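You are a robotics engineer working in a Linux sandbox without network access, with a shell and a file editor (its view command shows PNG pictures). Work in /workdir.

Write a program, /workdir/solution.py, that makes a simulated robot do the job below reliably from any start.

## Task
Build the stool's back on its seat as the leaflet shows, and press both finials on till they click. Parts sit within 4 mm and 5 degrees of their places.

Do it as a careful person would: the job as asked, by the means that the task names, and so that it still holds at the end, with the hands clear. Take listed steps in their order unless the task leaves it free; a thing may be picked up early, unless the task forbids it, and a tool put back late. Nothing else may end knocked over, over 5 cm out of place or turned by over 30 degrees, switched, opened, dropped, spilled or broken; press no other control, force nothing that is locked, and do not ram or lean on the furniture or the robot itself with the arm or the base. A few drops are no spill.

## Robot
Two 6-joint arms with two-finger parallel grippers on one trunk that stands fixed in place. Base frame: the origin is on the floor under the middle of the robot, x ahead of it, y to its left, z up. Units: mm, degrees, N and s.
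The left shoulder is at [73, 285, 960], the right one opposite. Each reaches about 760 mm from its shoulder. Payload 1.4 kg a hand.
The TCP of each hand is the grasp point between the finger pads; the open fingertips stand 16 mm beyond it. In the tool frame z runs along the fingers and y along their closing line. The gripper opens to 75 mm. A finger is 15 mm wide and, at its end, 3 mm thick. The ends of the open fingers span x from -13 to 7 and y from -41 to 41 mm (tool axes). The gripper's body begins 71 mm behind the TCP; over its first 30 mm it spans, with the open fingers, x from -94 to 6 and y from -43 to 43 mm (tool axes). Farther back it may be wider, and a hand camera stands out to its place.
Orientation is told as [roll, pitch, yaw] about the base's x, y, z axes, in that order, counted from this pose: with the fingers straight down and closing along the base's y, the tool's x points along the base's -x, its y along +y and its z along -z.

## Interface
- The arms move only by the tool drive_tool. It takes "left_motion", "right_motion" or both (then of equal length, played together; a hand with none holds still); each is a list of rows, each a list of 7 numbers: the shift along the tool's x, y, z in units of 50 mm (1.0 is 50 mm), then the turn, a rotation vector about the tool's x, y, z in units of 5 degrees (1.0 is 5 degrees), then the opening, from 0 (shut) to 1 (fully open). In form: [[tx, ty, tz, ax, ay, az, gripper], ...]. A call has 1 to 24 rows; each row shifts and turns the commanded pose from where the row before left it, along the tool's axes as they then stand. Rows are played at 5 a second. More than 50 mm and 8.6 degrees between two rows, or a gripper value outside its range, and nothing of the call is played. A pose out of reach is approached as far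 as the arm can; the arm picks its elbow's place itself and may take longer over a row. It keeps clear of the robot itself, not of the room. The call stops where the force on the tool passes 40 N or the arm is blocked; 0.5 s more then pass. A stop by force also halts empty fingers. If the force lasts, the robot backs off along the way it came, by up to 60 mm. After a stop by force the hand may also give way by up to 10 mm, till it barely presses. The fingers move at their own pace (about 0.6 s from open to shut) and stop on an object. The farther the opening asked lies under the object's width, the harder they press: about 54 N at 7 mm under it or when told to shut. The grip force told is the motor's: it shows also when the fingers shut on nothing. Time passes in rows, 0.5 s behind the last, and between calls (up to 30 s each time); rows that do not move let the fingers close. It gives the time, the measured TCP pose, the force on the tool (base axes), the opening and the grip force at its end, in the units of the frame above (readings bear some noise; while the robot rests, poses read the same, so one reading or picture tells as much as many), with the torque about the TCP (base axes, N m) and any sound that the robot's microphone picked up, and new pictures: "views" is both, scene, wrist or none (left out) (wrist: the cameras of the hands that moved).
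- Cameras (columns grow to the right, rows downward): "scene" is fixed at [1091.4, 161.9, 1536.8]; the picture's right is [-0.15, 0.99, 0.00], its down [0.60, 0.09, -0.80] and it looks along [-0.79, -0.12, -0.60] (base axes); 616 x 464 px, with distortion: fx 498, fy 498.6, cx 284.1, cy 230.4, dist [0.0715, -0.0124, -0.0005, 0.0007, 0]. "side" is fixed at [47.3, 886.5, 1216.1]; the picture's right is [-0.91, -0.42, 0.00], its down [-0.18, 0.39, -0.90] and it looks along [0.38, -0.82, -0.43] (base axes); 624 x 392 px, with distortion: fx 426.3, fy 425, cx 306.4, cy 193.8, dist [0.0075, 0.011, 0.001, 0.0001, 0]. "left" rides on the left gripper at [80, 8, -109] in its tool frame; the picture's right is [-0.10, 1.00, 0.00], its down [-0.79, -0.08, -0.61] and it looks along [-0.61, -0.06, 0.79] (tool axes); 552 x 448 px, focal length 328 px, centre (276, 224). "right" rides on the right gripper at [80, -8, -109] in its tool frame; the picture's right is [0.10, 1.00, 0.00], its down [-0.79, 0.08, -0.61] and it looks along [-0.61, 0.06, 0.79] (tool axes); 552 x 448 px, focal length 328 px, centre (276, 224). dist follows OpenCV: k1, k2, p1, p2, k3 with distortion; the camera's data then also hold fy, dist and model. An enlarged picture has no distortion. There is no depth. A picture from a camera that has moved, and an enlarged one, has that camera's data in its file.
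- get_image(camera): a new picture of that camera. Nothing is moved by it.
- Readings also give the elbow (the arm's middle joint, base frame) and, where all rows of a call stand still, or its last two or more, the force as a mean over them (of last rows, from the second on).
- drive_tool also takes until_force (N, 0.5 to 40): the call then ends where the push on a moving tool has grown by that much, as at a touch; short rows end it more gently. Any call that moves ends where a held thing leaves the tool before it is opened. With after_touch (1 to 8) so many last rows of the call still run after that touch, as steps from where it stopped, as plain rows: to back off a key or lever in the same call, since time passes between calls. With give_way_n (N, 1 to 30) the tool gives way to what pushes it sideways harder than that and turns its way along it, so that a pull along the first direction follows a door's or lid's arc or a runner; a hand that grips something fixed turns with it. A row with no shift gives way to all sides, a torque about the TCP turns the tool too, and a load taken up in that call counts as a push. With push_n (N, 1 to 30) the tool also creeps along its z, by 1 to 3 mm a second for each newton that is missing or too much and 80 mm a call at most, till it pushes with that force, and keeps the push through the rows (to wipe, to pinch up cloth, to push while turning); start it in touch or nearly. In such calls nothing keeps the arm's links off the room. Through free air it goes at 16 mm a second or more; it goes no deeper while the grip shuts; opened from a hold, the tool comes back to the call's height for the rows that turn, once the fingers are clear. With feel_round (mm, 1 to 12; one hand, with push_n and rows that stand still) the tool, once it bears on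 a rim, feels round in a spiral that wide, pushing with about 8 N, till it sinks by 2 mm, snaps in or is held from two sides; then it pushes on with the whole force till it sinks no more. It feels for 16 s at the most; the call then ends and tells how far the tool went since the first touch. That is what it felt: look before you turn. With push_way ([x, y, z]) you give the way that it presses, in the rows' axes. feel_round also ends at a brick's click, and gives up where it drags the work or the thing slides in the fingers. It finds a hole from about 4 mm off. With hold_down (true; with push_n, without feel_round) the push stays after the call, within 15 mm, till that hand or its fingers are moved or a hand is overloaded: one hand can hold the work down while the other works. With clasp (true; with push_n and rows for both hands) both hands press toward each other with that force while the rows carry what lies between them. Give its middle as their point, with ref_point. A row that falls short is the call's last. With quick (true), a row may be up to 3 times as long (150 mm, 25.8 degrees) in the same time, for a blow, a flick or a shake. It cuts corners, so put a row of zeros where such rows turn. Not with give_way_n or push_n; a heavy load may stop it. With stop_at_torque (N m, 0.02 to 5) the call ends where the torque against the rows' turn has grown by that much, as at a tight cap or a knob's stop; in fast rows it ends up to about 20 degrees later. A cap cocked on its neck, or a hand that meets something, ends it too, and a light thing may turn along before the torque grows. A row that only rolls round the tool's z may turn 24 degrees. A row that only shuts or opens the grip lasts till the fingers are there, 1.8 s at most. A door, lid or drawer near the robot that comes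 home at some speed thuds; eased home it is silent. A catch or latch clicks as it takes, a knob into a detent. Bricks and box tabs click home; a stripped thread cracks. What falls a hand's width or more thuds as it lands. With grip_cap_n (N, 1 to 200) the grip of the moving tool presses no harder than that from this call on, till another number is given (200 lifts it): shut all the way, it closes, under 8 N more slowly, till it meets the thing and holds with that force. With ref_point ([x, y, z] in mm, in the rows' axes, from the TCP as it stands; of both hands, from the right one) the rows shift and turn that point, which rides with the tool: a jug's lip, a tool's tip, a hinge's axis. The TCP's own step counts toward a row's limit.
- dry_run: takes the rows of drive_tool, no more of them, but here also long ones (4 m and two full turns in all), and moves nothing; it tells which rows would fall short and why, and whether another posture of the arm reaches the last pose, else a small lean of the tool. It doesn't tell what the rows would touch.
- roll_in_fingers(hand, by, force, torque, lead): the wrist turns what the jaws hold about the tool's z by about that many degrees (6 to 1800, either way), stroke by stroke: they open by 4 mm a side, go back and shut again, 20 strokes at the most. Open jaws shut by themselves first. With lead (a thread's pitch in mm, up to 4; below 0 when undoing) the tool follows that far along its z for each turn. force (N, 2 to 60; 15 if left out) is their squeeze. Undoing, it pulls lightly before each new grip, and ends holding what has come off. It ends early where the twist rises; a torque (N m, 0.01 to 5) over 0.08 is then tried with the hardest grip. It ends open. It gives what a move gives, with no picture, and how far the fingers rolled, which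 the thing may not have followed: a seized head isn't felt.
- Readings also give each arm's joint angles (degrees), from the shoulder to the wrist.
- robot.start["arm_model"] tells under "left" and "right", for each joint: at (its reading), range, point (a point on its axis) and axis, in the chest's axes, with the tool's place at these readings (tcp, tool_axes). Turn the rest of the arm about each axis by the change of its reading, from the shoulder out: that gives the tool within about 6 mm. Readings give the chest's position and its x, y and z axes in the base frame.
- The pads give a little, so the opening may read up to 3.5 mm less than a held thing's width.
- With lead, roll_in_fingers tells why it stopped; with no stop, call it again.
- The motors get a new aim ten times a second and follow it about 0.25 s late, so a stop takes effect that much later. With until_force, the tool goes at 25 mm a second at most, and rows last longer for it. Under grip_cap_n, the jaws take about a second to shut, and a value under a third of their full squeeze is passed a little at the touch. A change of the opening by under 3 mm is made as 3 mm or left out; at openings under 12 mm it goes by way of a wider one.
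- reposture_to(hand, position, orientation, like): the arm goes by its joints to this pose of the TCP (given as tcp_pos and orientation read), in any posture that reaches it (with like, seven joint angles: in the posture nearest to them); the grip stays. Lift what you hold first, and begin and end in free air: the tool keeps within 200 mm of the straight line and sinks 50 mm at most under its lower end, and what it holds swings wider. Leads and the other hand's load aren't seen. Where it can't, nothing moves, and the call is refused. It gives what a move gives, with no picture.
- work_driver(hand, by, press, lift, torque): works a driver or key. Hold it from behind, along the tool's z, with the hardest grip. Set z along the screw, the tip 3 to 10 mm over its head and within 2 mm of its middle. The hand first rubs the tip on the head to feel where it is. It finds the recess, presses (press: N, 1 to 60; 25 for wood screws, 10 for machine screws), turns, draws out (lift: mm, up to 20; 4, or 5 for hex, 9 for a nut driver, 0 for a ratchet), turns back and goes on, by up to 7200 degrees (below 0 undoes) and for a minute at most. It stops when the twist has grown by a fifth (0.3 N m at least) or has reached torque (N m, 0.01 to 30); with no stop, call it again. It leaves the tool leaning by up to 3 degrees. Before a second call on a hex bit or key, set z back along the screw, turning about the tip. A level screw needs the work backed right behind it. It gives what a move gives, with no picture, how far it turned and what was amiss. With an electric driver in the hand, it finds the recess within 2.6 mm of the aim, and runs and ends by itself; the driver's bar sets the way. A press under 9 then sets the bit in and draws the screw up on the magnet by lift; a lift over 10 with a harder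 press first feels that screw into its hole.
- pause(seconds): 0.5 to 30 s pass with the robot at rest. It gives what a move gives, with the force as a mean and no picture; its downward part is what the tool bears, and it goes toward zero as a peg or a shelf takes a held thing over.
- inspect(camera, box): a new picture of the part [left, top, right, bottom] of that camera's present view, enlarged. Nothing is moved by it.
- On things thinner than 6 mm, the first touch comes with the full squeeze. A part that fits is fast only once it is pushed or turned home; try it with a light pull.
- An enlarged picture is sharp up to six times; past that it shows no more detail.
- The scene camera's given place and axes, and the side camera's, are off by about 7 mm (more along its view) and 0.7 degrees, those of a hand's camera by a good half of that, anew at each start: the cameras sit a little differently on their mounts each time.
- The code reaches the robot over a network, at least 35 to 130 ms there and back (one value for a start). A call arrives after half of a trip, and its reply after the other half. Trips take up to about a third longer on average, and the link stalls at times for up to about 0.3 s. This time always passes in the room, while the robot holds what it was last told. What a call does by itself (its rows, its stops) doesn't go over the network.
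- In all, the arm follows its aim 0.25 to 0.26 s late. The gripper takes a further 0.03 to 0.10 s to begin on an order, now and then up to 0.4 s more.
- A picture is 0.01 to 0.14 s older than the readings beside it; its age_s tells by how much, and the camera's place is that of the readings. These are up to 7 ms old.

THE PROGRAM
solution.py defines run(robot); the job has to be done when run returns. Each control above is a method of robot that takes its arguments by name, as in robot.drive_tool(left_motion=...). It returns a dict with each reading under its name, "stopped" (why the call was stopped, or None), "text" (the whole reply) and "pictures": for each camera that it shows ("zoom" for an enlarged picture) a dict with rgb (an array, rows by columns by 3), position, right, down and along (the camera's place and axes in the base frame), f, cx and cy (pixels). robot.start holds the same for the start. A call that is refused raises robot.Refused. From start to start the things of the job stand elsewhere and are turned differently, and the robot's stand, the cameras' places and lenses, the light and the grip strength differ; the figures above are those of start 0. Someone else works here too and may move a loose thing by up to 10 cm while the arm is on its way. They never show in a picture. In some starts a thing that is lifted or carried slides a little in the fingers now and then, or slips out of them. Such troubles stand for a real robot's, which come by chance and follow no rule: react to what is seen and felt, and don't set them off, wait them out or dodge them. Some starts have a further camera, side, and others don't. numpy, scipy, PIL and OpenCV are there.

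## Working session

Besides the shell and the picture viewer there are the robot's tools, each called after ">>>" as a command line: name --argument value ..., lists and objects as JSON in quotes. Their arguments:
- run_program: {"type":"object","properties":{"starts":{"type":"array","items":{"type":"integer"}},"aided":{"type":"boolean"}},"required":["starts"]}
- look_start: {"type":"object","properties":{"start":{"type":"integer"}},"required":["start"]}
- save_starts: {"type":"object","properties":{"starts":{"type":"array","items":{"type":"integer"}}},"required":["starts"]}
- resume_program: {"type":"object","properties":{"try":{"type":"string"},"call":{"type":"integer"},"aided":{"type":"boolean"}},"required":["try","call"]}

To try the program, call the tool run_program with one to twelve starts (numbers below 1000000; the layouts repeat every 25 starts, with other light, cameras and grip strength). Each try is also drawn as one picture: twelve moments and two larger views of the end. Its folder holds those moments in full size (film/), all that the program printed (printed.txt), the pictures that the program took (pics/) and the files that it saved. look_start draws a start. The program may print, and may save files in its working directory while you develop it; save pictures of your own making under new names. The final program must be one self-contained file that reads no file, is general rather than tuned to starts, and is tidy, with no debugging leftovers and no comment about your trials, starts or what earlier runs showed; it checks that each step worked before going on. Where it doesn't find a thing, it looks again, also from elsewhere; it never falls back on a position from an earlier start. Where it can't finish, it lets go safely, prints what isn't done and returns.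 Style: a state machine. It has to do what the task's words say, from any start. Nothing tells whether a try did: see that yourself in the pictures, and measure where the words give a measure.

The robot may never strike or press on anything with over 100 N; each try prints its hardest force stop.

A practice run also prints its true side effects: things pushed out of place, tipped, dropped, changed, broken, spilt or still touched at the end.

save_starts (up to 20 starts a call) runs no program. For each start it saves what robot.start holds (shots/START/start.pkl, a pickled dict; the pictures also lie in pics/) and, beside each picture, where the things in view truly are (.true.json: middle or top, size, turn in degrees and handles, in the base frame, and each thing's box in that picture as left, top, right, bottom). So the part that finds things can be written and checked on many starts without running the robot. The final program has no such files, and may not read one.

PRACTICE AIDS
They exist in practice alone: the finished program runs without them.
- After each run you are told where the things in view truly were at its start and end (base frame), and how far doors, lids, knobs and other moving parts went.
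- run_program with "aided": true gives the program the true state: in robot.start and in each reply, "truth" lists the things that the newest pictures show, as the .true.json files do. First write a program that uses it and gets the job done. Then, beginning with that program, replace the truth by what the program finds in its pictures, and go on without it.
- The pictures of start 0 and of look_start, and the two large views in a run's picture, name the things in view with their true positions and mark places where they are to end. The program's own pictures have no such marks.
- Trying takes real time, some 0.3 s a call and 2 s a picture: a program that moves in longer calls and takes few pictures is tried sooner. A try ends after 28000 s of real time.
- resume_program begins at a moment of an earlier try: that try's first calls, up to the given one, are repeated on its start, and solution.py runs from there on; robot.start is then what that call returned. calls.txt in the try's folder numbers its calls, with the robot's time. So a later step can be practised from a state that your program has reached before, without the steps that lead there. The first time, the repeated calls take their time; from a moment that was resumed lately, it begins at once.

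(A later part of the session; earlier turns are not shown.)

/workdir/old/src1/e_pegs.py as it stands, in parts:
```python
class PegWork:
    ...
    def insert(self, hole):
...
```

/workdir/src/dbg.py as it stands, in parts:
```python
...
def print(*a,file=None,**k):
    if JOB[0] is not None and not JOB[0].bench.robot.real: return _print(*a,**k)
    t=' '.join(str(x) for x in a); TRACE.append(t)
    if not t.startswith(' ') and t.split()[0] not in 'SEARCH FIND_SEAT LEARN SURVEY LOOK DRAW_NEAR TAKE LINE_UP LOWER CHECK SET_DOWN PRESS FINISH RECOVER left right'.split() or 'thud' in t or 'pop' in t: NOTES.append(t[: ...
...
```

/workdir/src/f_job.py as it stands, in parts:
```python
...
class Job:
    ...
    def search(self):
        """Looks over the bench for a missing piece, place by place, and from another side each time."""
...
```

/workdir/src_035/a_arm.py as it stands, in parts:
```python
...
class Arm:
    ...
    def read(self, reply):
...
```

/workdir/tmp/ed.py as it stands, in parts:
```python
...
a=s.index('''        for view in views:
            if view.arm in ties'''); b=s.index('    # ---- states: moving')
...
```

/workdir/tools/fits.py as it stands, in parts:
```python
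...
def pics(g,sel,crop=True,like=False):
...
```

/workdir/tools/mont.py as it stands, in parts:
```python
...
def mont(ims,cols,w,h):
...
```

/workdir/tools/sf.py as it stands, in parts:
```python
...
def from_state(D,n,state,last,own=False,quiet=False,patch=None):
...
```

View /workdir/tmp/a.png

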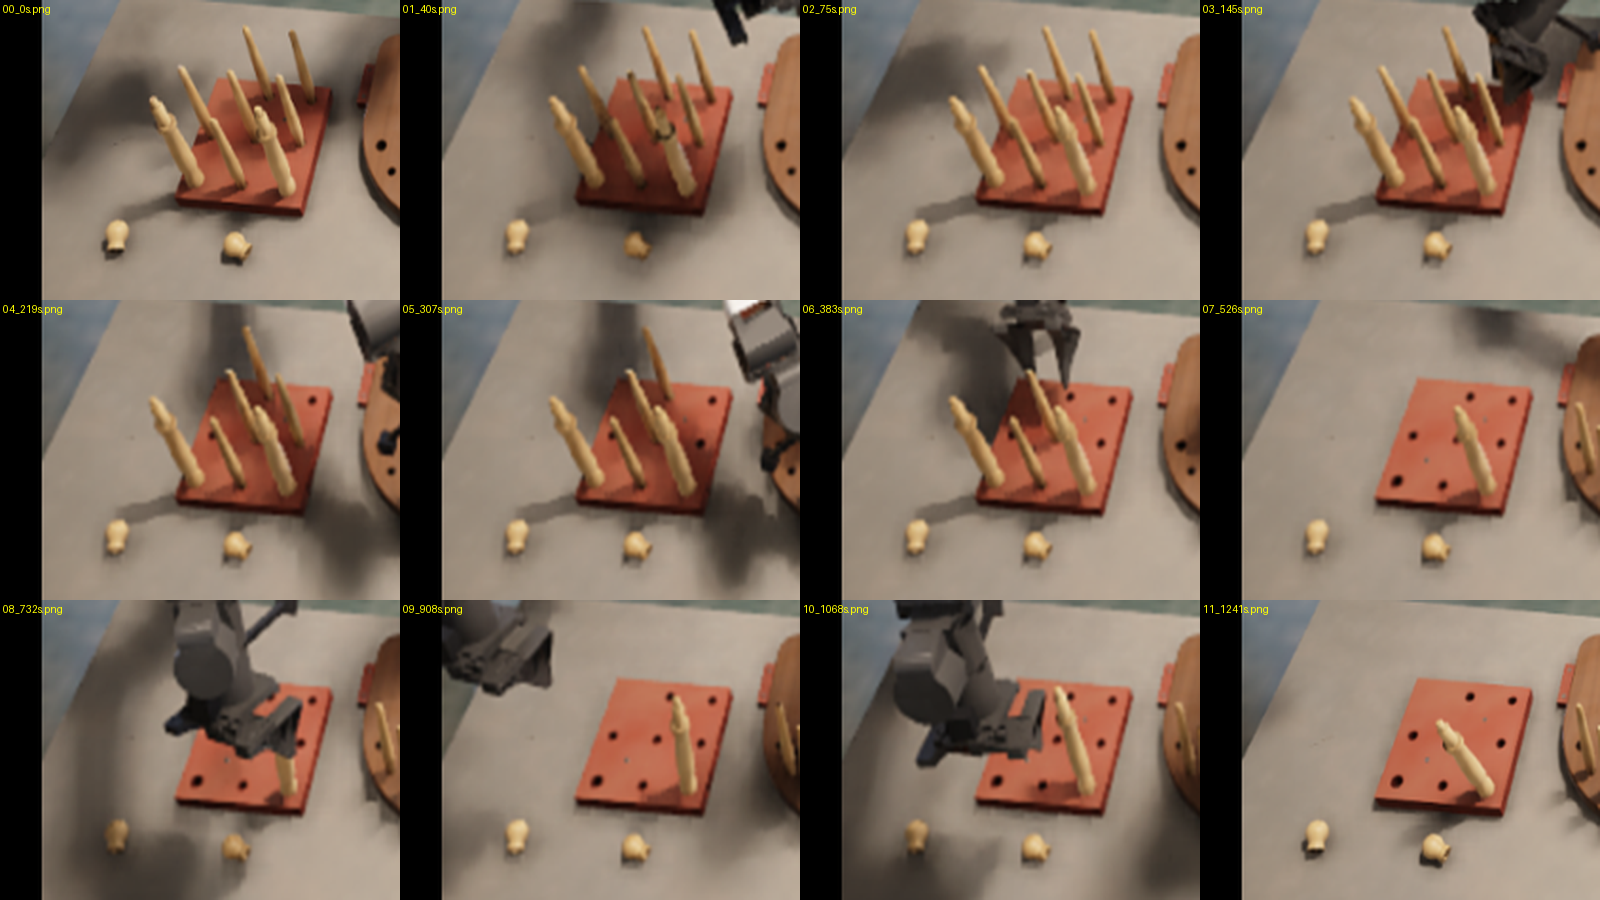

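```bash
cd /workdir; cat tools/sf.py; cat tools/rp.py; cat src/dbg.py
```

```text
"""sf.py RUN call state last: resume from a checkpoint offline with the present code; draws the fits"""
import sys; sys.path.insert(0,'/workdir/tools')
from fits import *
import pickle
def from_state(D,n,state,last,own=False,quiet=False,patch=None):
    D=glob.glob(f'/workdir/runs/{D}*')[0]
    g=build(D+'/solution.py') if own else build(*sorted(glob.glob('/workdir/src/[a-y]_*.py')),'/workdir/src/dbg.py')
    import re; m=re.search(r'OFFSET=(\d+)',open(D+'/solution.py').read()); off=int(m.group(1)) if m else 0
    S=pickle.load(open(D+'/states.pkl','rb')); R=Replay(D,last-off); R.n=n-off; R.start=R.reply(n-off)
    g.update(KEEP=True,RESUME=(state,S[n,state]),OFFSET=n)
    if patch: patch(g)
    with contextlib.redirect_stdout(io.StringIO() if quiet else sys.stdout):
        try: g['run'](R)
        except End as e: print(e)
    return g
if __name__=='__main__':
    g=from_state(sys.argv[1],int(sys.argv[2]),sys.argv[3],int(sys.argv[4]),own='own' in sys.argv)
    ims=pics(g,lambda n:True); cv2.imwrite('/workdir/tmp/a.png',mont(ims,min(4,len(ims)),448,448))
import sys,time
sys.path.insert(0,'/workdir/tools')
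from replay import *
from mont import mont
def build(*files):
    g={}; exec(compile(''.join(open(f).read() for f in files),'sol','exec'),g); return g
def draw(v,pts=None,col=(0,255,0),img=None,r=1):
    im=np.ascontiguousarray(v.rgb[:,:,::-1]).copy() if img is None else img
    if pts is not None and len(pts):
        for u in v.pixels(np.asarray(pts).reshape(-1,3)):
            if np.isfinite(u).all() and abs(u).max()<5000: cv2.circle(im,tuple((u*16).astype(int).tolist()),int(16*r),col,1,cv2.LINE_AA,4)
    return im
def side_on(v,P,z0,z1,half=22,k=6,axis=(0,0,1)):
    P=np.array(P,float); a=np.array(axis,float); e=np.cross(a,v.camera[:3,3]-P); e/=np.linalg.norm(e)
    z,s=np.meshgrid(np.arange(z1,z0,-1/k),np.arange(-half,half,1/k),indexing='ij')
    im=np.ascontiguousarray(v.sample(v.rgb,v.pixels(P+z[...,None]*a+s[...,None]*e))[:,:,::-1])
    for zz in range(int(np.ceil(z0/10)*10),int(z1),10):
        y=min(int((z1-zz)*k),len(im)-1); im[y,::4]=(0,255,0); cv2.putText(im,str(zz),(0,y-2),0,.4,(0,255,255),1)
    for ss in range(-20,21,5): im[::4,min(int((ss+half)*k),im.shape[1]-1)]=(255,0,0) if ss else (0,0,255)
    return im
def outline(g,v,part,pose,img=None,col=(0,255,0),r=0.8):
    p,n=part.outline(g['place'](g['inverse'](pose)@v.camera)); return draw(v,g['apply'](pose,p),col,img,r)


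# ===== development only
import pickle, traceback, time, io, base64, zlib, sys
np.set_printoptions(precision=1, suppress=True, linewidth=200)
_print=print; TRACE=[]; NOTES=[]
def print(*a,file=None,**k):
    if JOB[0] is not None and not JOB[0].bench.robot.real: return _print(*a,**k)
    t=' '.join(str(x) for x in a); TRACE.append(t)
    if not t.startswith(' ') and t.split()[0] not in 'SEARCH FIND_SEAT LEARN SURVEY LOOK DRAW_NEAR TAKE LINE_UP LOWER CHECK SET_DOWN PRESS FINISH RECOVER left right'.split() or 'thud' in t or 'pop' in t: NOTES.append(t[:110])
class Logged:
    def __init__(s, robot):
        s.r = robot; s.start = robot.start; s.Refused = robot.Refused; s.log = []; s.clock = 0
        s.log.append(dict(name='start', kw={}, reply=s.strip(robot.start)))
    def strip(s, r):
        e = {k: v for k, v in r.items() if k != 'pictures'}
        e['pictures'] = {c: {k: v for k, v in p.items() if k != 'rgb'} for c, p in r.get('pictures', {}).items()}
        return e
    def __getattr__(s, name):
        if name.startswith('__'): raise AttributeError(name)
        def call(**kw):
            try: r = getattr(s.r, name)(**kw)
            except s.Refused as e:
                s.log.append(dict(name=name, kw=kw, refused=str(e))); print('REFUSED', name, e); raise
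            s.log.append(dict(name=name, kw=kw, reply=s.strip(r)))
            if r.get('stopped'): print('STOPPED', s.n, r['stopped'])
            for k in r:
                if 'out of reach' in k: print(' '*('by 0.0 mm' in str(r[k]))+'SHORT', s.n, k[:5], r[k])
            for l in r.get('text','').split('\n'):
                if 'leant' in l: print('LEANT', s.n, l)
            for k in r:
                if 'sound' in k or 'hear' in k: print('  SOUND', s.n, k, r[k])
            if 'clock' in r: s.clock = r['clock']
            return r
        return call
    @property
    def n(s): return len(s.log) - 1 + OFFSET
    @property
    def real(s): return type(s.r).__name__ != 'Replay'
    def save(s):
        if s.real: pickle.dump(s.log, open('log.pkl', 'wb')); open('trace.txt','w').write('\n'.join(TRACE)+'\n')
OFFSET = 0; RESUME = None; KEEP = False; FITS = []; STOP_AT = None; JOB = [None]
def show(a):
    print(a.name,len(a.sightings),'zero',a.error[ZERO],'foot',a.foot,'lens',a.error[9:15],'sag',a.error[SAG],'white',a.white*100, *['%d:%.1f'%(len(s.holes),np.sqrt(((s.seen.ravel()-s.linear(a)[0])**2).mean())*FOCAL) for s in a.sightings[:12]])
def ori(p): return 'lean %.1f@%d yaw %.1f'%(lean(p),bearing(p[:3,2]),bearing(p[:3,0]))
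_fit=fit
def fit(part,views,pose,spread,about=None,rounds=20):
    r=_fit(part,views,pose,spread,about,rounds)
    if rounds>=20:
        print('   fit',part.name,'#%d'%views[0].arm.robot.n,''.join(v.arm.name[0] for v in views),place(r[0]),'moved',at(r[0],part.middle)-at(pose,part.middle),ori(r[0]),'q %.2f'%r[1])
    if KEEP and (rounds>=20 or KEEP>1): FITS.append((part,views,pose,r,views[0].arm.robot.n,[v.camera for v in views],[v.shows(apply(r[0],part.outline(place(inverse(r[0])@v.camera))[0])) for v in views]))
    return r
_approach=Arm.approach
def approach(s,pose,back,tolerance,points=((0,0,0),),slack=0.):
    n=s.robot.n; _approach(s,pose,back,tolerance,points,slack); P=np.array(points,float)
    print('   approach',s.name,s.robot.n-n,'miss',*(apply(s.pose_at(s.joints),P)-apply(pose,P)),'bias',s.bias)
Arm.approach=approach
_lean_on=Arm.lean_on
def lean_on(s,rest,force):
    _lean_on(s,rest,force); print('   lean',force,'tcp',place(s.pose_at(s.joints))-place(s.pose_at(rest)),'turn',turn_of(s.pose_at(s.joints)@inverse(s.pose_at(rest))),'F',s.force,'w',s.width)
Arm.lean_on=lean_on
_sink=Arm.sink
def sink(s,pose,force,**o):
    _sink(s,pose,force,**o); print('   sink: tcp off',place(s.pose_at(s.joints))-place(pose),'turn',turn_of(s.pose_at(s.joints)@inverse(pose)),'F',s.force,'w',s.width)
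Arm.sink=sink
_let_go=Job.let_go
def let_go(s):
    a=s.move.arm; print('   release: off',at(s.held_pose,s.piece.part.middle)-at(s.target,s.piece.part.middle),ori(s.held_pose),'F',a.force,'w',a.width); _let_go(s)
Job.let_go=let_go
_grip=Arm.grip
def grip(s,opening,force=200):
    _grip(s,opening,force)
    if not opening: print('   grip',force,'w',s.width,'F',s.force)
Arm.grip=grip
Arm.force=property(lambda s:np.array(s.reply.get(s.name+'_mean force',s.reply[s.name+'_force'])))
Arm.weight=0; Arm.ahead=np.zeros((0,6)); Arm.shunned=[]; Arm.touching=False; Piece.guessed=False; Piece.draws=0; Piece.surveyed=False; Arm.heard=''; Arm.learnt=True; Move.failures=0; Move.ties={}
def named(): return {**{p.name:p for p in (SPINDLE,POST,RAIL,FINIAL)},**{'g '+g.name:g for g in GOALS}}
def dump(job):
    ids={id(v):k for k,v in named().items()}; ids[id(job.bench.robot)]='robot'
    anchor=job.anchor; job.anchor=anchor.__name__
    class P(pickle.Pickler):
        def persistent_id(s,o):
            if isinstance(o,type) and globals().get(o.__name__) is o and o.__module__==Job.__module__: return 'class '+o.__name__
            return ids.get(id(o))
    f=io.BytesIO(); keep=[(a,a.reply) for a in job.bench.arms]
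    for a,_ in keep: a.reply={k:v for k,v in a.reply.items() if k!='pictures'}
    P(f,2).dump((job,CHANCE.bit_generator.state))
    for a,r in keep: a.reply=r
    job.anchor=anchor
    return base64.b85encode(zlib.compress(f.getvalue()))
def load(text,robot):
    class U(pickle.Unpickler):
        def persistent_load(s,k): return robot if k=='robot' else globals()[k[6:]] if k.startswith('class ') else named()[k]
    job,CHANCE.bit_generator.state=U(io.BytesIO(zlib.decompress(base64.b85decode(text)))).load()
    job.anchor=getattr(job,job.__dict__.get('anchor','choose')); job.__dict__.setdefault('searches',Counter())
    for a in job.bench.arms: a.reply=robot.start
    for k,v in Job(robot).__dict__.items() if 'left' in robot.start.get('pictures',{}) and 'right' in robot.start['pictures'] else getattr(Job,'DEFAULTS',{}).items(): job.__dict__.setdefault(k,v)
    return job
def true_things(robot):
    for e in robot.log[::-1]:
        if 'truth' in e.get('reply',{}): return e['reply']['truth']
    return []
def traced(name):
    f=getattr(Job,name)
    def state(s):
        rb=s.bench.robot; m=s.move; extra=''
        if name=='take':
            G=inverse(m.piece.pose)@m.hand
            extra='%s %s at %s cost %.0f tilt %d head %d -> %s'%(m.arm.name,m.piece.name,at(m.piece.pose,m.piece.part.middle),m.cost,(180-lean(m.hand))*(1 if m.hand[2,0]<0 else -1),bearing(m.hand[:3,1])-90,m.goal.name if m.stop is None else (at(m.stop,m.piece.part.middle),round(lean(m.stop))))
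        if name!='choose': print('%s #%d t=%.0f'%(name.upper(),rb.n,rb.clock),extra)
        if rb.real and name not in('find_seat','learn','survey'):
            STATES[rb.n,name]=dump(s); pickle.dump(STATES,open('states.pkl','wb')); rb.save()
        if STOP_AT and STOP_AT(s,name): return None
        r=f(s)
        if name=='learn': [show(a) for a in s.bench.arms]
        if name=='survey':
            print('  boxes',[(k,*b[0][:2].round().tolist(),*b[1][:2].round().tolist()) for k,b in s.space.boxes.items() if 'rack' in k])
            print('  ',*['%s %s'%(p.part.name[:3],at(p.pose,p.part.middle)[:2])+(' %d'%bearing(p.pose[:3,2 if p.part.turned else 0]) if p.part in(RAIL,FINIAL) else '') for p in s.loose],'early',[p.name for p in s.early])
        return r
    state.__name__=name; setattr(Job,name,state)
STATES={}
for _n in 'find_seat learn survey choose look search draw_near take set_down line_up lower press check recover give_up finish'.split():
    if hasattr(Job,_n): traced(_n)
def run(robot):
    robot=Logged(robot)
    try:
        job=JOB[0]=load(RESUME[1],robot) if RESUME else Job(robot)
        job.run(getattr(job,RESUME[0] if RESUME else 'find_seat'))
        print('END #%d t=%.0f placed %d'%(robot.n,robot.clock,len(job.placed)))
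    except Exception: traceback.print_exc(file=sys.stdout)
    finally: robot.save(); _print(' | '.join(NOTES)[-900:])
_tie=tie_to_hole
def tie_to_hole(view,hole):
    c=view.correction; px=view.pixels(HOLES[[hole]])[0]; _tie(view,hole); print('   tie',view.arm.name[0],'px',px.round(),'by',place(view.correction)-place(c),'total',place(view.correction))
```

```bash
cd /workdir; cat src/b_see.py; cat src/d_bench.py
```

```text
# ---------------------------------------------------------------------------------------- pictures

HOLE_ANGLES = (np.arange(8) - 3.5) * 19.571
HOLES = 132.0 * heading(HOLE_ANGLES)
HOLE_RADII = np.array([9.0] + [6.3] * 6 + [9.0])
BORES, CHAMFER = np.array([8.3] + [6.3] * 6 + [8.3]), 0.9
HOLE_SHADOWS = HOLES - 0.6 * UP   # the dark disc of a hole lies a little under its rim
FOCAL, PICTURE = 328.5, np.array([552, 448])
HUES = {"pale": (32, 62, 80, 88), "glossy": (32, 62, 95, 110),  # hues at which a tint's likeness rises and fades
        "brown": (22, 31, 52, 64), "red": (-20, -10, 25, 32)}


def eye_pose(eye, target, roll, above):
    """A hand camera's pose that shows the target in the part of the picture that the fingers leave free."""
    along = unit(target - eye)
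    right = unit(np.cross(UP, along))
    axes = np.stack([right, np.cross(along, right), along], -1)
    return frame(eye, axes=axes) @ spun(roll) @ frame(turn=np.multiply.outer(above, [-1, 0, 0]))


def rays(camera, points):
    """Where points lie in a camera's view, as tangents."""
    local = (points - place(camera)[..., None, :]) @ camera[..., :3, :3]
    return local[..., :2] / np.maximum(local[..., 2:], 1.0)


def hue_and_strength(rgb):
    logs = np.log(rgb + 4)
    a, b = logs[..., 0] - logs[..., 1], logs[..., 1] - logs[..., 2]
    return np.degrees(np.arctan2(b, a)), np.hypot(a, b)


class View:
    """A picture of a hand camera, with the readings at which it was taken."""

    def __init__(self, arm, picture, space, ignore=()):
        self.arm, self.play, self.space, self.ignore = arm, arm.play, space, ignore
        self.screens = [each.screen() for each in space.arms]
        self.joints = arm.joints_at(picture_pose(picture) @ inverse(arm.mount))
        if np.isnan(self.joints).any():
            self.joints = arm.joints
        self.rgb = np.asarray(picture["rgb"])
        self.focal, self.centre = picture["f"], np.array([picture["cx"], picture["cy"]]) - 0.5
        self.jitter, self.correction = np.zeros(len(ERROR_SPREAD)), np.eye(4)

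    @property
    def camera(self):
        tool = self.arm.pose_at(self.joints, self.play, self.arm.error + self.jitter)
        return self.correction @ tool @ self.arm.lens()

    def pixels(self, points):
        return rays(self.camera, points) * self.focal + self.centre

    def frames(self, points):
        pixels = self.pixels(points)
        return ((pixels > 2) & (pixels < np.subtract(self.rgb.shape[1::-1], 3))).all(-1)

    def shows(self, points):
        return self.frames(points) & self.space.in_sight(place(self.camera), points, self.screens, self.ignore)

    def sample(self, image, pixels):
        count = pixels.size // 2
        grid = np.zeros((count // 512 + 1, 512, 2), np.float32)
        grid.reshape(-1, 2)[:count] = pixels.reshape(-1, 2)
        values = cv2.remap(image, grid, None, cv2.INTER_LINEAR, borderMode=cv2.BORDER_CONSTANT)
        return values.reshape((-1,) + image.shape[2:])[:count].reshape(pixels.shape[:-1] + image.shape[2:])

    @lru_cache(maxsize=4)
    def layer(self, tint):
        """The picture's colours, and as a fourth channel how well they fit wood or paint of this tint."""
        rgb = cv2.GaussianBlur(self.rgb.astype(np.float32), (0, 0), 0.7) / self.arm.white.astype(np.float32)
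        hues, strength = hue_and_strength(rgb)
        hues = np.where(self.rgb[..., 0] > 248, np.minimum(hues, 72), hues)
        if tint == "glossy":  # the camera washes out what is bright
            strength *= np.interp(rgb[..., 0], [130, 200], [1, 2.5])
        likeness = np.interp(hues, HUES[tint], [0, 1, 1, 0]) * np.interp(strength, [0.17, 0.28], [0, 1])
        likeness *= np.interp(rgb[..., 0] - rgb[..., 2], [8, 18], [0, 1])
        if tint == "glossy":
            likeness = np.maximum(likeness, np.interp(rgb[..., 1], [185, 205], [0, 1]))
        return np.dstack([rgb, likeness]).astype(np.float32)

    def plan(self, image, low, high, height, step):
        """A level plane as the picture shows it, and the points of that plane."""
        x, y = np.meshgrid(np.arange(low[0], high[0], step), np.arange(low[1], high[1], step), indexing="ij")
        points = np.stack([x, y, np.full(x.shape, height)], -1)
        return self.sample(image, self.pixels(points)), points

    def dark_discs(self, low, high, step=0.5):
        """Points of the seat's plane at which a round hole shows."""
        red = self.rgb[..., 0].astype(np.float32)
        red = cv2.GaussianBlur(red, (0, 0), 0.5 * max(1, self.focal / FOCAL))
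        plan, points = self.plan(red + 1, low, high, HOLE_SHADOWS[0, 2], step)
        found = []
        for radius in np.unique(HOLE_RADII):
            half = int((radius + 3.5) / step)
            distance = np.hypot(*np.mgrid[-half:half + 1, -half:half + 1]) * step
            disc = np.clip((distance - radius) / 1.5 + 0.5, 0, 1).astype(np.float32)
            match = cv2.matchTemplate(plan, disc, cv2.TM_CCOEFF_NORMED)
            for i, j in np.argwhere((match > 0.8) & (match == cv2.dilate(match, np.ones((9, 9)))))[:200]:
                patch, peak = plan[i:i + 2 * half + 1, j:j + 2 * half + 1], match[i - 1:i + 2, j - 1:j + 2]
                rim = patch[disc == 1]
                if peak.size < 9 or patch.min() < 0.5 or patch[disc == 0].mean() > 0.62 * rim.mean() or rim.mean() < 25:
                    continue
                slope = np.array([peak[2, 1] - peak[0, 1], peak[1, 2] - peak[1, 0], 0]) / 2
                bend = 2 * peak[1, 1] - np.array([peak[2, 1] + peak[0, 1], peak[1, 2] + peak[1, 0], 0]) + 1e-6
                found.append((peak[1, 1], points[i + half, j + half] + step * slope / bend))
        discs = []
        for _, point in sorted(found, key=lambda pair: -pair[0]):
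            discs += [point] if all(norm(point - other) > 10 for other in discs) else []
        return np.array(discs).reshape(-1, 3)


class Cutout:
    """A square of a view round a point, across the line of sight, in which shapes are matched.

    The shapes are up to half steps wide to each side, and are shifted by up to reach steps.
    """

    def __init__(self, view, middle, half, reach, step):
        self.middle, self.half, self.step = middle, half, step
        self.axes, self.distance = eye_pose(place(view.camera), middle, 0, 0)[:3, :3], norm(middle - place(view.camera))
        grid = np.stack(np.meshgrid(*[np.arange(-half - reach, half + reach + 1)] * 2), -1)
        self.points = middle + step * grid @ self.axes[:, :2].T
        self.shifts = self.points[half:-half, half:-half] - middle
        self.red, _, _, self.likeness = cv2.split(view.sample(view.layer("glossy"), view.pixels(self.points)))

    def shape(self, *offsets):
        """The filled outline of points that lie at these offsets from the middle."""
        rim = np.vstack(offsets) @ self.axes
        rim = rim[:, :2] / (1 + rim[:, 2:] / self.distance) / self.step + self.half
        blank = np.zeros((2 * self.half + 1,) * 2, np.uint8)
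        hull = cv2.convexHull((16 * rim).astype(np.int32))
        return cv2.fillConvexPoly(blank, hull, 255, cv2.LINE_AA, 4) / np.float32(255)


def under(mask, image):
    """The sum of the image under the mask, for each shift of the mask."""
    return cv2.matchTemplate(image.astype(np.float32), mask.astype(np.float32), cv2.TM_CCORR)


# ------------------------------------------------------------------------------------- calibration

class Sighting:
    """The holes that one view showed; it outlives the picture."""

    def __init__(self, view):
        self.joints, self.play = view.joints, view.play
        self.holes, self.seen = np.arange(8), np.zeros((8, 2))
        self.noise = 0.25 / view.focal + 0.12 / norm(HOLES - place(view.camera))

    def linear(self, arm):
        """The holes' predicted rays, their slopes by the arm's errors, and their own scatter."""
        errors = arm.error + np.vstack([np.zeros(len(arm.error)), 0.01 * np.eye(len(arm.error))])
        cameras = arm.pose_at(self.joints, self.play, errors) @ arm.lens(errors)
        predicted = rays(cameras, HOLE_SHADOWS[self.holes]).reshape(len(errors), -1)
        slopes = (predicted[1:] - predicted[0]).T / 0.01
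        scatter = slopes * VIEW_SPREAD ** 2 @ slopes.T + np.diag(np.repeat(self.noise[self.holes], 2) ** 2)
        return predicted[0], slopes, scatter


def match_holes(predicted, covariance, seen):
    """Pairs holes with seen discs so that as many as possible agree with one another."""
    best = 0, {}
    for seed in [(hole, disc) for hole in range(len(predicted) // 2) for disc in range(len(seen))]:
        mean, spread, pairs, worth = predicted, covariance, {}, 0
        while len(pairs) < len(predicted) // 2:
            blocks = np.array([spread[k:k + 2, k:k + 2] for k in range(0, len(mean), 2)]) + 1e-12 * np.eye(2)
            misses = seen - mean.reshape(-1, 1, 2)
            costs = np.einsum("hdi,hij,hdj->hd", misses, np.linalg.inv(blocks), misses)
            costs[list(pairs)], costs[:, list(pairs.values())] = np.inf, np.inf
            doubt = costs + np.linalg.slogdet(blocks)[1][:, None]
            hole, disc = np.unravel_index(np.where(costs < 16, doubt, np.inf).argmin(), costs.shape) if pairs else seed
            if not costs[hole, disc] < 16:
                break
            gain = spread[:, 2 * hole:2 * hole + 2] @ np.linalg.inv(blocks[hole])
            mean, spread = mean + gain @ misses[hole, disc], spread - gain @ spread[2 * hole:2 * hole + 2]
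            pairs[hole], worth = disc, worth + 17 - costs[hole, disc]
        best = max(best, (worth, pairs), key=lambda pair: pair[0])
    return best[1]


def calibrate(arm, rounds=2):
    """Fits the arm's errors to all of its sightings."""
    for _ in range(rounds):
        knowledge, pull = np.diag(arm.spread ** -2.0), (arm.expected - arm.error) / arm.spread ** 2
        for sighting in arm.sightings:
            predicted, slopes, scatter = sighting.linear(arm)
            weighted = np.linalg.solve(scatter, slopes).T
            knowledge, pull = knowledge + weighted @ slopes, pull + weighted @ (sighting.seen.ravel() - predicted)
        arm.doubt = np.linalg.inv(knowledge)
        arm.error = arm.error + arm.doubt @ pull


def register(view, holes=range(8), least=2):
    """Ties a view to the open holes that it shows, and returns their numbers."""
    arm, sighting = view.arm, Sighting(view)
    reach = 25 if len(arm.sightings) > 2 else 90
    seen = rays(view.camera, view.dark_discs(HOLES.min(0) - reach, HOLES.max(0) + reach))
    sighting.holes = np.array(holes, int)
    if min(len(seen), len(sighting.holes)) < least:
        return []
    predicted, slopes, scatter = sighting.linear(arm)
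    rough = 3 if arm.sightings else 30
    pairs = match_holes(predicted, 2 * slopes @ arm.doubt @ slopes.T + rough * scatter, seen)
    if len(pairs) < least:
        return []
    sighting.holes, sighting.seen = sighting.holes[list(pairs)], seen[list(pairs.values())]
    arm.sightings.append(sighting)
    calibrate(arm, 1 if len(arm.sightings) > 5 else 3)
    predicted, slopes, scatter = sighting.linear(arm)
    view.jitter = VIEW_SPREAD ** 2 * (slopes.T @ np.linalg.solve(scatter, sighting.seen.ravel() - predicted))
    return list(sighting.holes)


def tie_to_hole(view, hole):
    """Corrects a view by one hole, whose far side a peg may hide, if it shows that hole."""
    cut, bore = Cutout(view, HOLES[hole], 44, 28, 0.25), BORES[hole]
    shown = view.frames(cut.points)
    if shown.mean() < 0.33:
        return
    black, wood = np.percentile(cut.red[shown], [0.7, 30])
    dark = np.clip((0.35 * wood + 0.65 * black - cut.red) / (0.3 * (wood - black) + 1) + 0.5, 0, 1) * shown
    disc = cut.shape(ring(0, bore + CHAMFER)) * cut.shape(ring(-CHAMFER, bore))
    near_side = disc * (1 - cut.shape(ring(2, bore + CHAMFER), ring(30, bore + CHAMFER)))
    match = under(disc / disc.sum(), dark) - under(near_side / near_side.sum(), shown - dark) / 2
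    match -= 0.002 * norm(cut.shifts) ** 2
    if match.max() > 0.25 and black < 0.5 * wood:
        view.correction = frame(-cut.shifts[match > match.max() - 0.02].mean(0)) @ view.correction


def find_arc(view):
    """The shift and turn of the arc of holes in a view whose frame is still a guess, or None."""
    discs = view.dark_discs((-260, -380), (420, 380), step=1.0)
    best = 0, None
    for yaw in range(-40, 41, 4):
        pattern = apply(spun(yaw), HOLES)
        for shift in (discs[:, None] - pattern).reshape(-1, 3):
            misses = norm((pattern + shift)[:, None] - discs).min(1)
            best = max(best, (np.exp(-(misses / 20) ** 2).sum() - abs(yaw) / 60, frame(shift) @ spun(yaw)),
                       key=lambda pair: pair[0])
    return best[1] if best[0] > 5.5 else None


def find_fingertips(views):
    """The camera's shift on the tool, from views of the open fingertips in front of the seat; or None."""
    arm = views[0].arm
    warmth = np.max([view.rgb / arm.white @ [1, 0, -1] for view in views], 0).astype(np.float32)
    warmth = cv2.GaussianBlur(warmth, (0, 0), 0.6)
    tips = FINGERTIP + np.outer([-1, 1], [0, arm.width / 2 + 1.5, 0])
    sights = []
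    for left, top in (rays(arm.mount, tips) * FOCAL + views[0].centre - [28, 32]).astype(int):
        patch = cv2.resize(warmth[top:top + 64, left:left + 56], None, fx=4, fy=4, interpolation=cv2.INTER_CUBIC)
        dark = patch < (np.median(patch[:40]) + np.percentile(patch[150:], 12)) / 2
        count, labels = cv2.connectedComponents(dark.astype(np.uint8))
        finger = dark & (labels == np.bincount(labels[-1][dark[-1]], minlength=count).argmax())
        row = finger.any(1).argmax()
        if not 0 < row < 215 or not 11 < finger[row + 40].sum() / 4 < 21:
            return None
        pixel = [left + (np.nonzero(finger[row + 4:row + 16])[1].mean() + 0.5) / 4 - 0.5, top + row / 4 - 0.5]
        sights.append(arm.mount[:3, :3] @ np.r_[(pixel - views[0].centre) / FOCAL, 1])
    sights = np.array(sights)
    depths, misfit = np.linalg.lstsq(np.c_[-sights[0], sights[1]], tips[1] - tips[0], rcond=None)[:2]
    return (tips - sights * depths[:, None]).mean(0) - place(arm.mount) if misfit[0] < 6 else None


def table_white(views):
    """The colour of the grey table top beside the seat, scaled to a mean of one."""
    band = np.vstack([ring(TABLE, radius, range(-100, 101, 3)) for radius in (195, 215, 235)])
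    colours = np.vstack([view.sample(view.rgb, view.pixels(band)) for view in views]).astype(float)
    colours = colours[(colours.min(1) > 50) & (colours.max(1) < 250) & (hue_and_strength(colours)[1] < 0.38)]
    return np.median(colours / colours.mean(1, keepdims=True), 0) if len(colours) > 20 else np.ones(3)


# ------------------------------------------------------------------------------------------- bench

ARC_MIDDLE = np.array([95.0, 0, 0])
PARKED = np.array([-12.0, -12, 100, 62, 90, 0])
FIXTURES = {
    "table": box([-600, -1200, TABLE - 100], [900, 1200, TABLE]),
    "seat": box([-146, -161, TABLE], [30, 161, 0], 25),
    "seat's round": box([-161, -161, TABLE], [161, 161, 0], 161),
    "seat's left stop": box([-101, 165, TABLE], [-27, 191, -12]),
    "seat's right stop": box([-101, -191, TABLE], [-27, -165, -12]),
    "seat's front stop": box([165, -37, TABLE], [191, 37, -12]),
    "leaflet": box([212, 55, TABLE], [500, 560, 240]),
}


class Bench:
    """The two arms, their cameras and what is known to stand round them."""

    def __init__(self, robot):
        self.robot = robot
        self.arms = self.left, self.right = Arm(robot, "left"), Arm(robot, "right")
        self.space = Space(self.arms)
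        self.space.boxes["unseen"] = box([-600, -1200, TABLE - 100], [900, 1200, 165])

    def other(self, arm):
        return self.right if arm is self.left else self.left

    def nearest_first(self, point):
        return sorted(self.arms, key=lambda arm: norm(arm.foot - point))

    def picture(self, arm, around=None, ignore=()):
        """A new view; with around, enlarged to show those points."""
        if around is None:
            picture = self.robot.get_image(camera=arm.name)["pictures"][arm.name]
        else:
            pixels = rays(arm.pose @ arm.lens(), around) * FOCAL + PICTURE / 2
            size = PICTURE * np.clip(((np.ptp(pixels, axis=0) + 50) / PICTURE).max(), 0.25, 1)
            low = np.clip((pixels.min(0) + pixels.max(0) - size) / 2, 0, PICTURE - size)
            edges = [int(edge) for edge in (*low, *low + size)]
            picture = self.robot.inspect(camera=arm.name, box=edges)["pictures"]["zoom"]
        return View(arm, picture, self.space, ignore)

    def park(self, arm):
        if abs(arm.joints - PARKED).max() > 5:
            arm.sweep(self.space.route(arm, PARKED))

    def travel(self, arm, pose):
        """Takes the hand to a pose; the other arm makes way first where it has to."""
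        goal, other = arm.solve(pose), self.other(arm)
        if room(goal) < 1:
            raise Trouble(f"the {arm.name} arm cannot reach the place")
        balls = arm.balls(np.linspace(arm.joints, goal, 12)[4:])
        if (ball_distance(balls[..., :3], [other.balls(other.joints)], 100.0) - balls[..., 3]).min() < 45:
            self.park(other)
        try:
            waypoints = self.space.route(arm, goal)
        except Trouble:
            self.park(other)
            waypoints = self.space.route(arm, goal)
        arm.sweep(waypoints)

    def go_look(self, arm, target, azimuth, elevation, distance, roll=0.0, above=16.0, see=None, ignore=()):
        """Brings the camera near the wanted place, where it is free and sees the points see; False if it cannot."""
        changes = CHANCE.normal(size=(400, 5)) * np.linspace(0, 1.8, 400)[:, None]
        wanted = np.array([azimuth, elevation, distance, roll, above])
        azimuth, elevation, distance, roll, above = (wanted + changes * [14, 7, 0.12 * distance, 12, 2.0]).T
        elevation = np.radians(np.minimum(elevation, 86))[:, None]
        eyes = target + distance[:, None] * (np.cos(elevation) * heading(azimuth) + np.sin(elevation) * UP)
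        joints = arm.solve(eye_pose(eyes, target, roll, above) @ inverse(arm.lens()))
        good = np.flatnonzero((room(joints) > 7) & (joints[:, 2] > 32))  # a stretched arm is unsteady
        good = good[self.space.clearance(arm, joints[good]) > 25][:150]
        costs = (changes[good] ** 2).sum(1)
        if see is not None and len(good):
            costs -= 60 * self.space.in_sight(eyes[good], see, [self.other(arm).screen()], ignore).mean(1)
        for goal in joints[good[np.argsort(costs)][:3]]:
            try:
                waypoints = self.space.route(arm, goal)
            except Trouble:
                continue
            arm.sweep(waypoints)
            return True
        return False

    def look_down(self, target, turn=0.0, elevation=60, distance=330, **options):
        """A view of a point by the nearer arm that can take one, from that arm's side turned by turn; or None."""
        for arm, scale in product(self.nearest_first(target), (1, 1.35)):
            other = self.other(arm)
            if norm((place(other.pose) - target)[:2]) < 260:
                self.park(other)
            arm.opening, azimuth = FULL_OPENING, bearing(arm.foot - target) + arm.side * turn
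            if self.go_look(arm, target, azimuth, elevation, scale * distance, **options):
                return self.picture(arm, ignore=options.get("ignore", ()))
        return None

    def find_seat(self):
        """Finds the arc of holes and makes it the frame of all places."""
        arm = self.left
        for target in [(70, 0, 0), (70, 140, 0), (70, -140, 0), (200, 0, 0), (-30, 0, 0)]:
            if not self.go_look(arm, np.array(target, float), 170, 53, 420):
                continue
            view = self.picture(arm)
            arc = find_arc(view)
            if arc is None:
                continue
            for each in self.arms:
                each.expected[SHIFT] = at(inverse(arc), SHOULDERS[each.name] - FIRST_LOOK)
                each.expected[0] = -each.side * turn_of(arc)[2]
                each.spread[0], each.spread[SHIFT] = 5, 35
                each.error, each.doubt = each.expected.copy(), np.diag(each.spread ** 2)
            if register(view, least=6):
                self.space.boxes = dict(FIXTURES)
                self.space.boxes["unseen left"] = box([-200, 230, TABLE], [900, 1200, 120])
                self.space.boxes["unseen right"] = box([-200, -1200, TABLE], [900, -215, 175])
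                return view
            for each in self.arms:
                each.error[SHIFT], each.error[0] = SHOULDERS[each.name] - FIRST_LOOK, 0
        raise Trouble("the seat's holes were not found")

    def learn_arm(self, arm):
        """Looks at the holes from several sides, to learn the arm's errors and the camera's place and tint."""
        home, views = bearing(arm.foot - ARC_MIDDLE), []
        for azimuth, elevation, distance, roll in [
                (0, 55, 380, 0), (-28, 45, 330, 25), (25, 40, 330, -25), (0, 55, 290, 35), (-8, 22, 260, 0),
                (-35, 30, 270, -20), (15, 50, 300, 0), (-15, 35, 300, 10), (0, 45, 350, -15)]:
            if len(views) < 5 and self.go_look(arm, ARC_MIDDLE, home + arm.side * azimuth, elevation, distance, roll):
                view = self.picture(arm)
                views += [view] if register(view, least=5) else []
        if len(views) < 4:
            raise Trouble(f"the {arm.name} arm's errors could not be learnt")
        arm.white, close_views = table_white(views), []
        for azimuth in (0, 20, -20, 35):
            if self.go_look(arm, np.zeros(3), home + azimuth, 48, 250, above=6):
                close_views.append(self.picture(arm))
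                shift = find_fingertips(close_views)
                if shift is not None:
                    arm.expected[LENS_SHIFT], arm.spread[LENS_SHIFT] = shift, [0.7, 0.4, 0.9]
                    calibrate(arm, 3)
                    register(close_views[-1])
                    arm.learnt = True
                    return views + close_views
        raise Trouble(f"the {arm.name} fingertips were not found")

    def survey(self, views):
        """Maps the rack and adds to the views; returns the pegs in the rack as part and pose."""
        for x, y, elevation in [(20, 350, 58), (-110, -340, 74), (40, -340, 60), (220, -300, 54)]:
            views += filter(None, [self.look_down(np.array([x, y, TABLE]), 0, elevation, 450, above=19)])
        middle, rack_views = np.r_[np.mean(find_rack(views), 0), 40], []
        for turn in (-15, 35, -52):
            rack_views += filter(None, [self.look_down(middle, turn, 50, 400, above=17)])
        if len(rack_views) < 2:
            raise Trouble("the rack could not be looked at")
        views += rack_views
        low, high = find_rack(views)
        self.space.boxes["rack"] = box([*low, TABLE], [*high, RACK_TOP])
        pegs = find_pegs(rack_views, low - 10, high + 10)
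        feet = np.array([place(pose)[:2] for _, pose in pegs])
        if len(pegs) > 5:  # they tell the rack's place better than its outline does
            self.space.boxes["rack"] = box([*feet.min(0) - RACK_RIM, TABLE], [*feet.max(0) + RACK_RIM, RACK_TOP])
        return pegs
```

```bash
cd /workdir; rm -f tmp/a.png; cat > tmp/r.py <<'E'
import sys; sys.path.insert(0,'/workdir/tools')
from sf import *
g=from_state('038_start334',229,'take',234,own=True); ims=pics(g,lambda n:True)
g=from_state('038_start334',278,'look',284,own=True); ims+=pics(g,lambda n:True)
F=g['FITS'][-1]
for v in F[1]: ims.append(np.ascontiguousarray(v.rgb[:,:,::-1]))
cv2.imwrite('/workdir/tmp/a.png',mont(ims,3,520,448))
E
python tmp/r.py; cat tools/fits.py
```

```text
TAKE #229 t=0 left post no. 2 at [ 116.5 -252.9   76.2] cost 7 tilt 61 head -22 -> left post
   fit group #234 l [8.5 0.7 4.9] moved [7.6 0.5 5.3] lean 0.1@148 yaw -0.1 q 0.55
   fit post #234 l [ 124.6 -252.8  -17.8] moved [ 0.3 -0.1 -0. ] lean 0.2@80 yaw -0.1 q 0.28
the post is not seen in front of the hand
RECOVER #234 t=486 

end of log
LOOK #278 t=0 
   fit post #284 rr [ 123.4 -254.6  -28.1] moved [ 5.9 -2.1 -5.1] lean 0.6@-160 yaw -0.0 q 0.61
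LOOK #284 t=596 

end of log
"""fits.py RUN exp.py first last [cols]: replay and draw the fits between two call numbers"""
import sys,json,io,contextlib; sys.path.insert(0,'/workdir/tools')
from rp import *
def replay(D,exp,upto=10**9,quiet=True,own=False):
    g=build(D+'/solution.py') if own else build(*sorted(glob.glob('src/[a-y]_*.py')),'src/dbg.py',exp); g['KEEP']=True
    with contextlib.redirect_stdout(io.StringIO() if quiet else sys.stdout):
        try: g['run'](Replay(D,upto))
        except End as e: print(e)
    return g
def pics(g,sel,crop=True,like=False):
    ims=[]
    for part,views,pose,r,n,cams,shown in g['FITS']:
        if not sel(n): continue
        for v,cam,sh in zip(views,cams,shown):
            p,nr=part.outline(g['place'](g['inverse'](r[0])@cam)); u=g['rays'](cam,g['apply'](r[0],p))*v.focal+v.centre
            sc,hid=g['edge_scores'](v,part,(v.camera@g['inverse'](cam)@r[0])[None],p,nr,1.5)
            H,W=v.rgb.shape[:2]; lo=np.clip(u.min(0)-25,0,[W-20,H-20]); hi=np.clip(u.max(0)+25,20,[W,H]); c=(lo+hi)/2; s=max(hi-lo); k=448/s
            M=np.array([[k,0,224-k*c[0]],[0,k,224-k*c[1]]])
            src=v.rgb[:,:,::-1] if not like else cv2.cvtColor((v.layer(part.tint)[...,3]*255).astype(np.uint8),cv2.COLOR_GRAY2BGR)
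            im=cv2.warpAffine(np.ascontiguousarray(src),M,(448,448))
            for x,a,h,o in zip(u@M[:,:2].T+M[:,2],sc[0],hid[0],sh): cv2.circle(im,tuple((x*16).clip(-1e5,1e5).astype(int).tolist()),14,(128,128,128) if not o else (255,0,0) if h else (0,255,0) if a>.38 else (0,0,255),-1,cv2.LINE_AA,4)
            ims.append((im[::-1,::-1].copy(),'#%d %s %.2f'%(n,v.arm.name[0],r[1])))
    return ims
if __name__=='__main__':
    a,b=int(sys.argv[3]),int(sys.argv[4]); g=replay(sys.argv[1],sys.argv[2],b+1,own=sys.argv[2]=='own')
    ims=pics(g,lambda n:a<=n<=b); cv2.imwrite('tmp/a.png',mont(ims,4,448,448)); print(len(ims))Traceback (most recent call last):
  File "/workdir/tmp/r.py", line 7, in <module>
    cv2.imwrite('/workdir/tmp/a.png',mont(ims,3,520,448))
                                     ~~~~^^^^^^^^^^^^^^^
  File "/workdir/tools/mont.py", line 5, in mont
    for i,(im,l) in enumerate(ims):
          ^^^^^^
ValueError: too many values to unpack (expected 2)
```

View /workdir/tmp/a.png

```text
The path /workdir/tmp/a.png does not exist. Please provide a valid path.
```

```bash
cd /workdir; sed -i 's/ims.append(np.ascontiguousarray(v.rgb\[:,:,::-1\]))/ims.append((np.ascontiguousarray(v.rgb[::-1,::-1,::-1]),""))/' tmp/r.py; python tmp/r.py >/dev/null
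```

```text
(no output)
```

View /workdir/tmp/a.png

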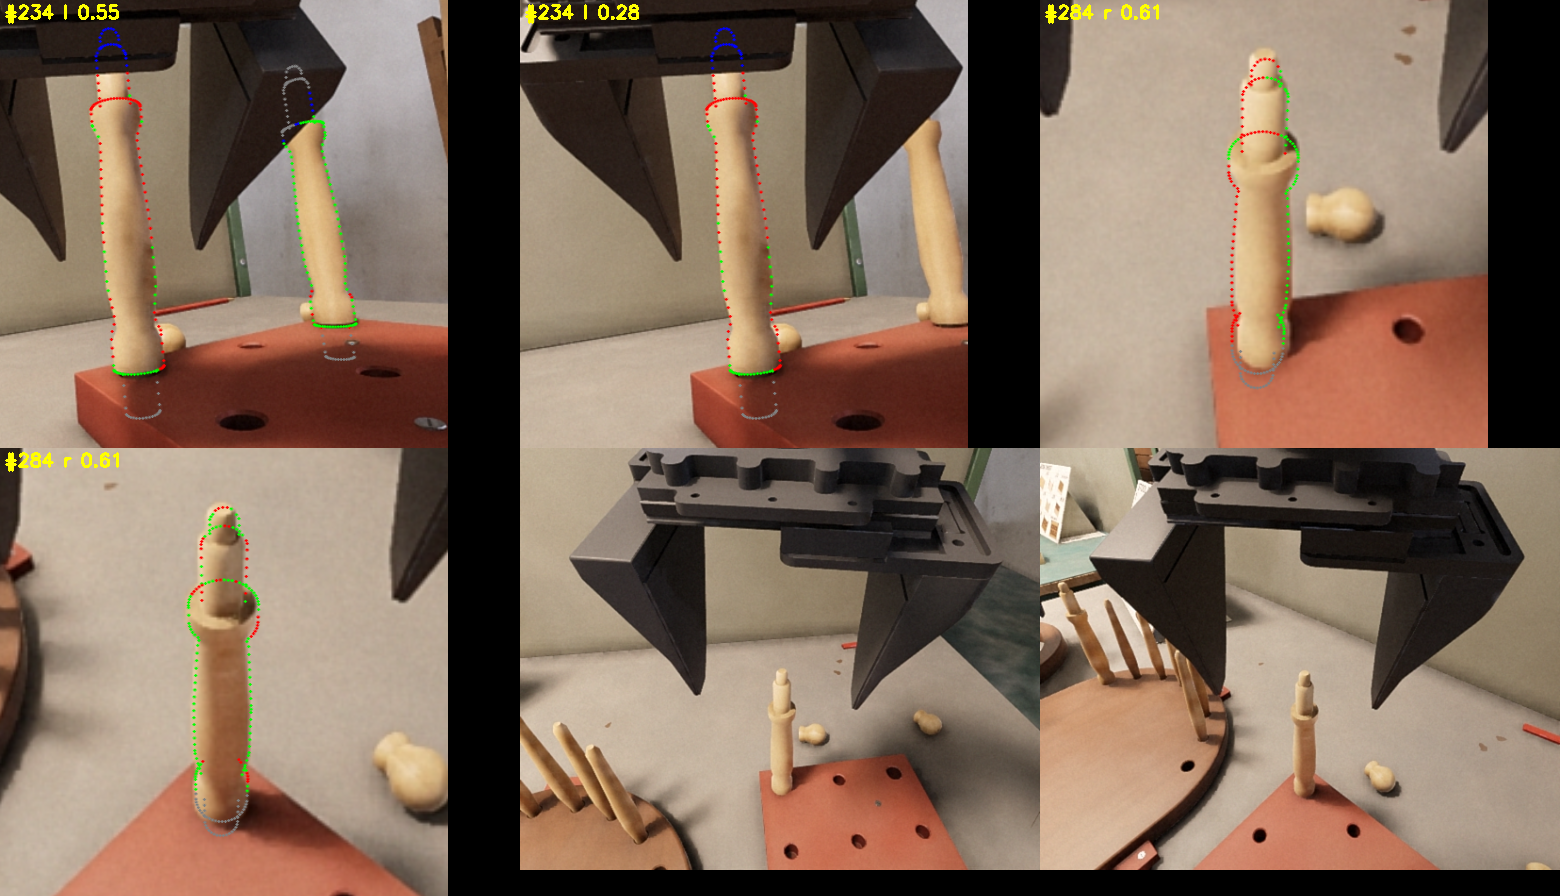

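```bash
cd /workdir; python - <<'E'
import glob,re,numpy as np
qs=[]
for f in sorted(glob.glob('runs/03[3468]_start*/trace.txt')):
    L=open(f).read().split('\n')
    for i,l in enumerate(L):
        if l.startswith('TAKE') and re.search('spindle|post',l.split(' at ')[0]) and 'fit group' in L[i+1]+L[i+2]:
            j=i+1 if 'fit group' in L[i+1] else i+2
            qs.append((float(L[j+1].split('q ')[-1]),float(L[j].split('q ')[-1]),f[5:17],L[j+1][7:70],L[j+2][:40]))
qs.sort(); print(len(qs),np.percentile([q[0] for q in qs],[1,5,25,50]))
for q in qs[:10]: print(q)
E
```

```text
Traceback (most recent call last):
  File "<stdin>", line 8, in <module>
ValueError: could not convert string to float: 'the pegs are not seen as they stood in the rack'
```

```bash
cd /workdir; python - <<'E'
import glob,re,numpy as np
qs=[]
for f in sorted(glob.glob('runs/03[3468]_start*/trace.txt')):
    L=open(f).read().split('\n')
    for i,l in enumerate(L):
        if l.startswith('TAKE') and re.search('spindle|post',l.split(' at ')[0]) and 'fit group' in L[i+1]+L[i+2]:
            j=i+1 if 'fit group' in L[i+1] else i+2
            if ' q ' in L[j+1]: qs.append((float(L[j+1].split('q ')[-1]),float(L[j].split('q ')[-1]),f[5:17],L[j+1][7:70],L[j+2][:40]))
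qs.sort(); print(len(qs),np.percentile([q[0] for q in qs],[1,5,25,50]))
for q in qs[:10]: print(q)
E
```

```text
384 [0.5266 0.56   0.6975 0.79  ]
(0.28, 0.55, '038_start334', 'post #234 l [ 124.6 -252.8  -17.8] moved [ 0.3 -0.1 -0. ] lean ', 'the post is not seen in front of the han')
(0.48, 0.64, '038_start334', 'spindle #184 r [  49.5 -325.3  -25.2] moved [-0.1  1.4 -0.2] le', '   approach right 3 miss [-0.4 -0.7 -0.8')
(0.49, 0.71, '034_start226', 'spindle #188 r [  55.3 -327.1  -21.8] moved [-0.1  0.2  0.1] le', '   approach right 2 miss [ 0.6 -0.4 -1.2')
(0.51, 0.68, '034_start236', 'spindle #95 r [  48.6 -390.7  -25.6] moved [-0.3  0.1  0.2] lea', '   approach right 1 miss [-0.8  0.4 -0.3')
(0.53, 0.58, '036_start300', 'spindle #96 r [  48.1 -254.2  -24.4] moved [-0.4 -0.4 -0.1] lea', '   approach right 3 miss [-0.7  0.1 -1. ')
(0.53, 0.6, '033_start218', 'spindle #174 r [  53.4 -253.2  -23.9] moved [-0.1 -0.3 -0. ] le', '   approach right 3 miss [-1.4 -0.8 -1.1')
(0.53, 0.63, '033_start213', 'spindle #89 l [ -17.1 -254.4  -15.8] moved [ 0.1 -0.4 -0.1] lea', '   approach left 2 miss [-0.4  1.6  0.6]')
(0.53, 0.7, '034_start270', 'spindle #148 r [  49.9 -322.6  -23.3] moved [ 0.2 -0.2  0.1] le', '   approach right 3 miss [-0.2  0.2  0.6')
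(0.54, 0.59, '034_start226', 'spindle #215 r [  54.3 -255.8  -23.3] moved [-0.2 -0.  -0.1] le', '   approach right 3 miss [-0.3  0.8 -0.4')
(0.54, 0.66, '033_start213', 'spindle #188 r [  53.8 -325.8  -24.5] moved [0.  0.2 0.1] lean ', '   approach right 2 miss [ 0.9 -0.1 -0.3')
```

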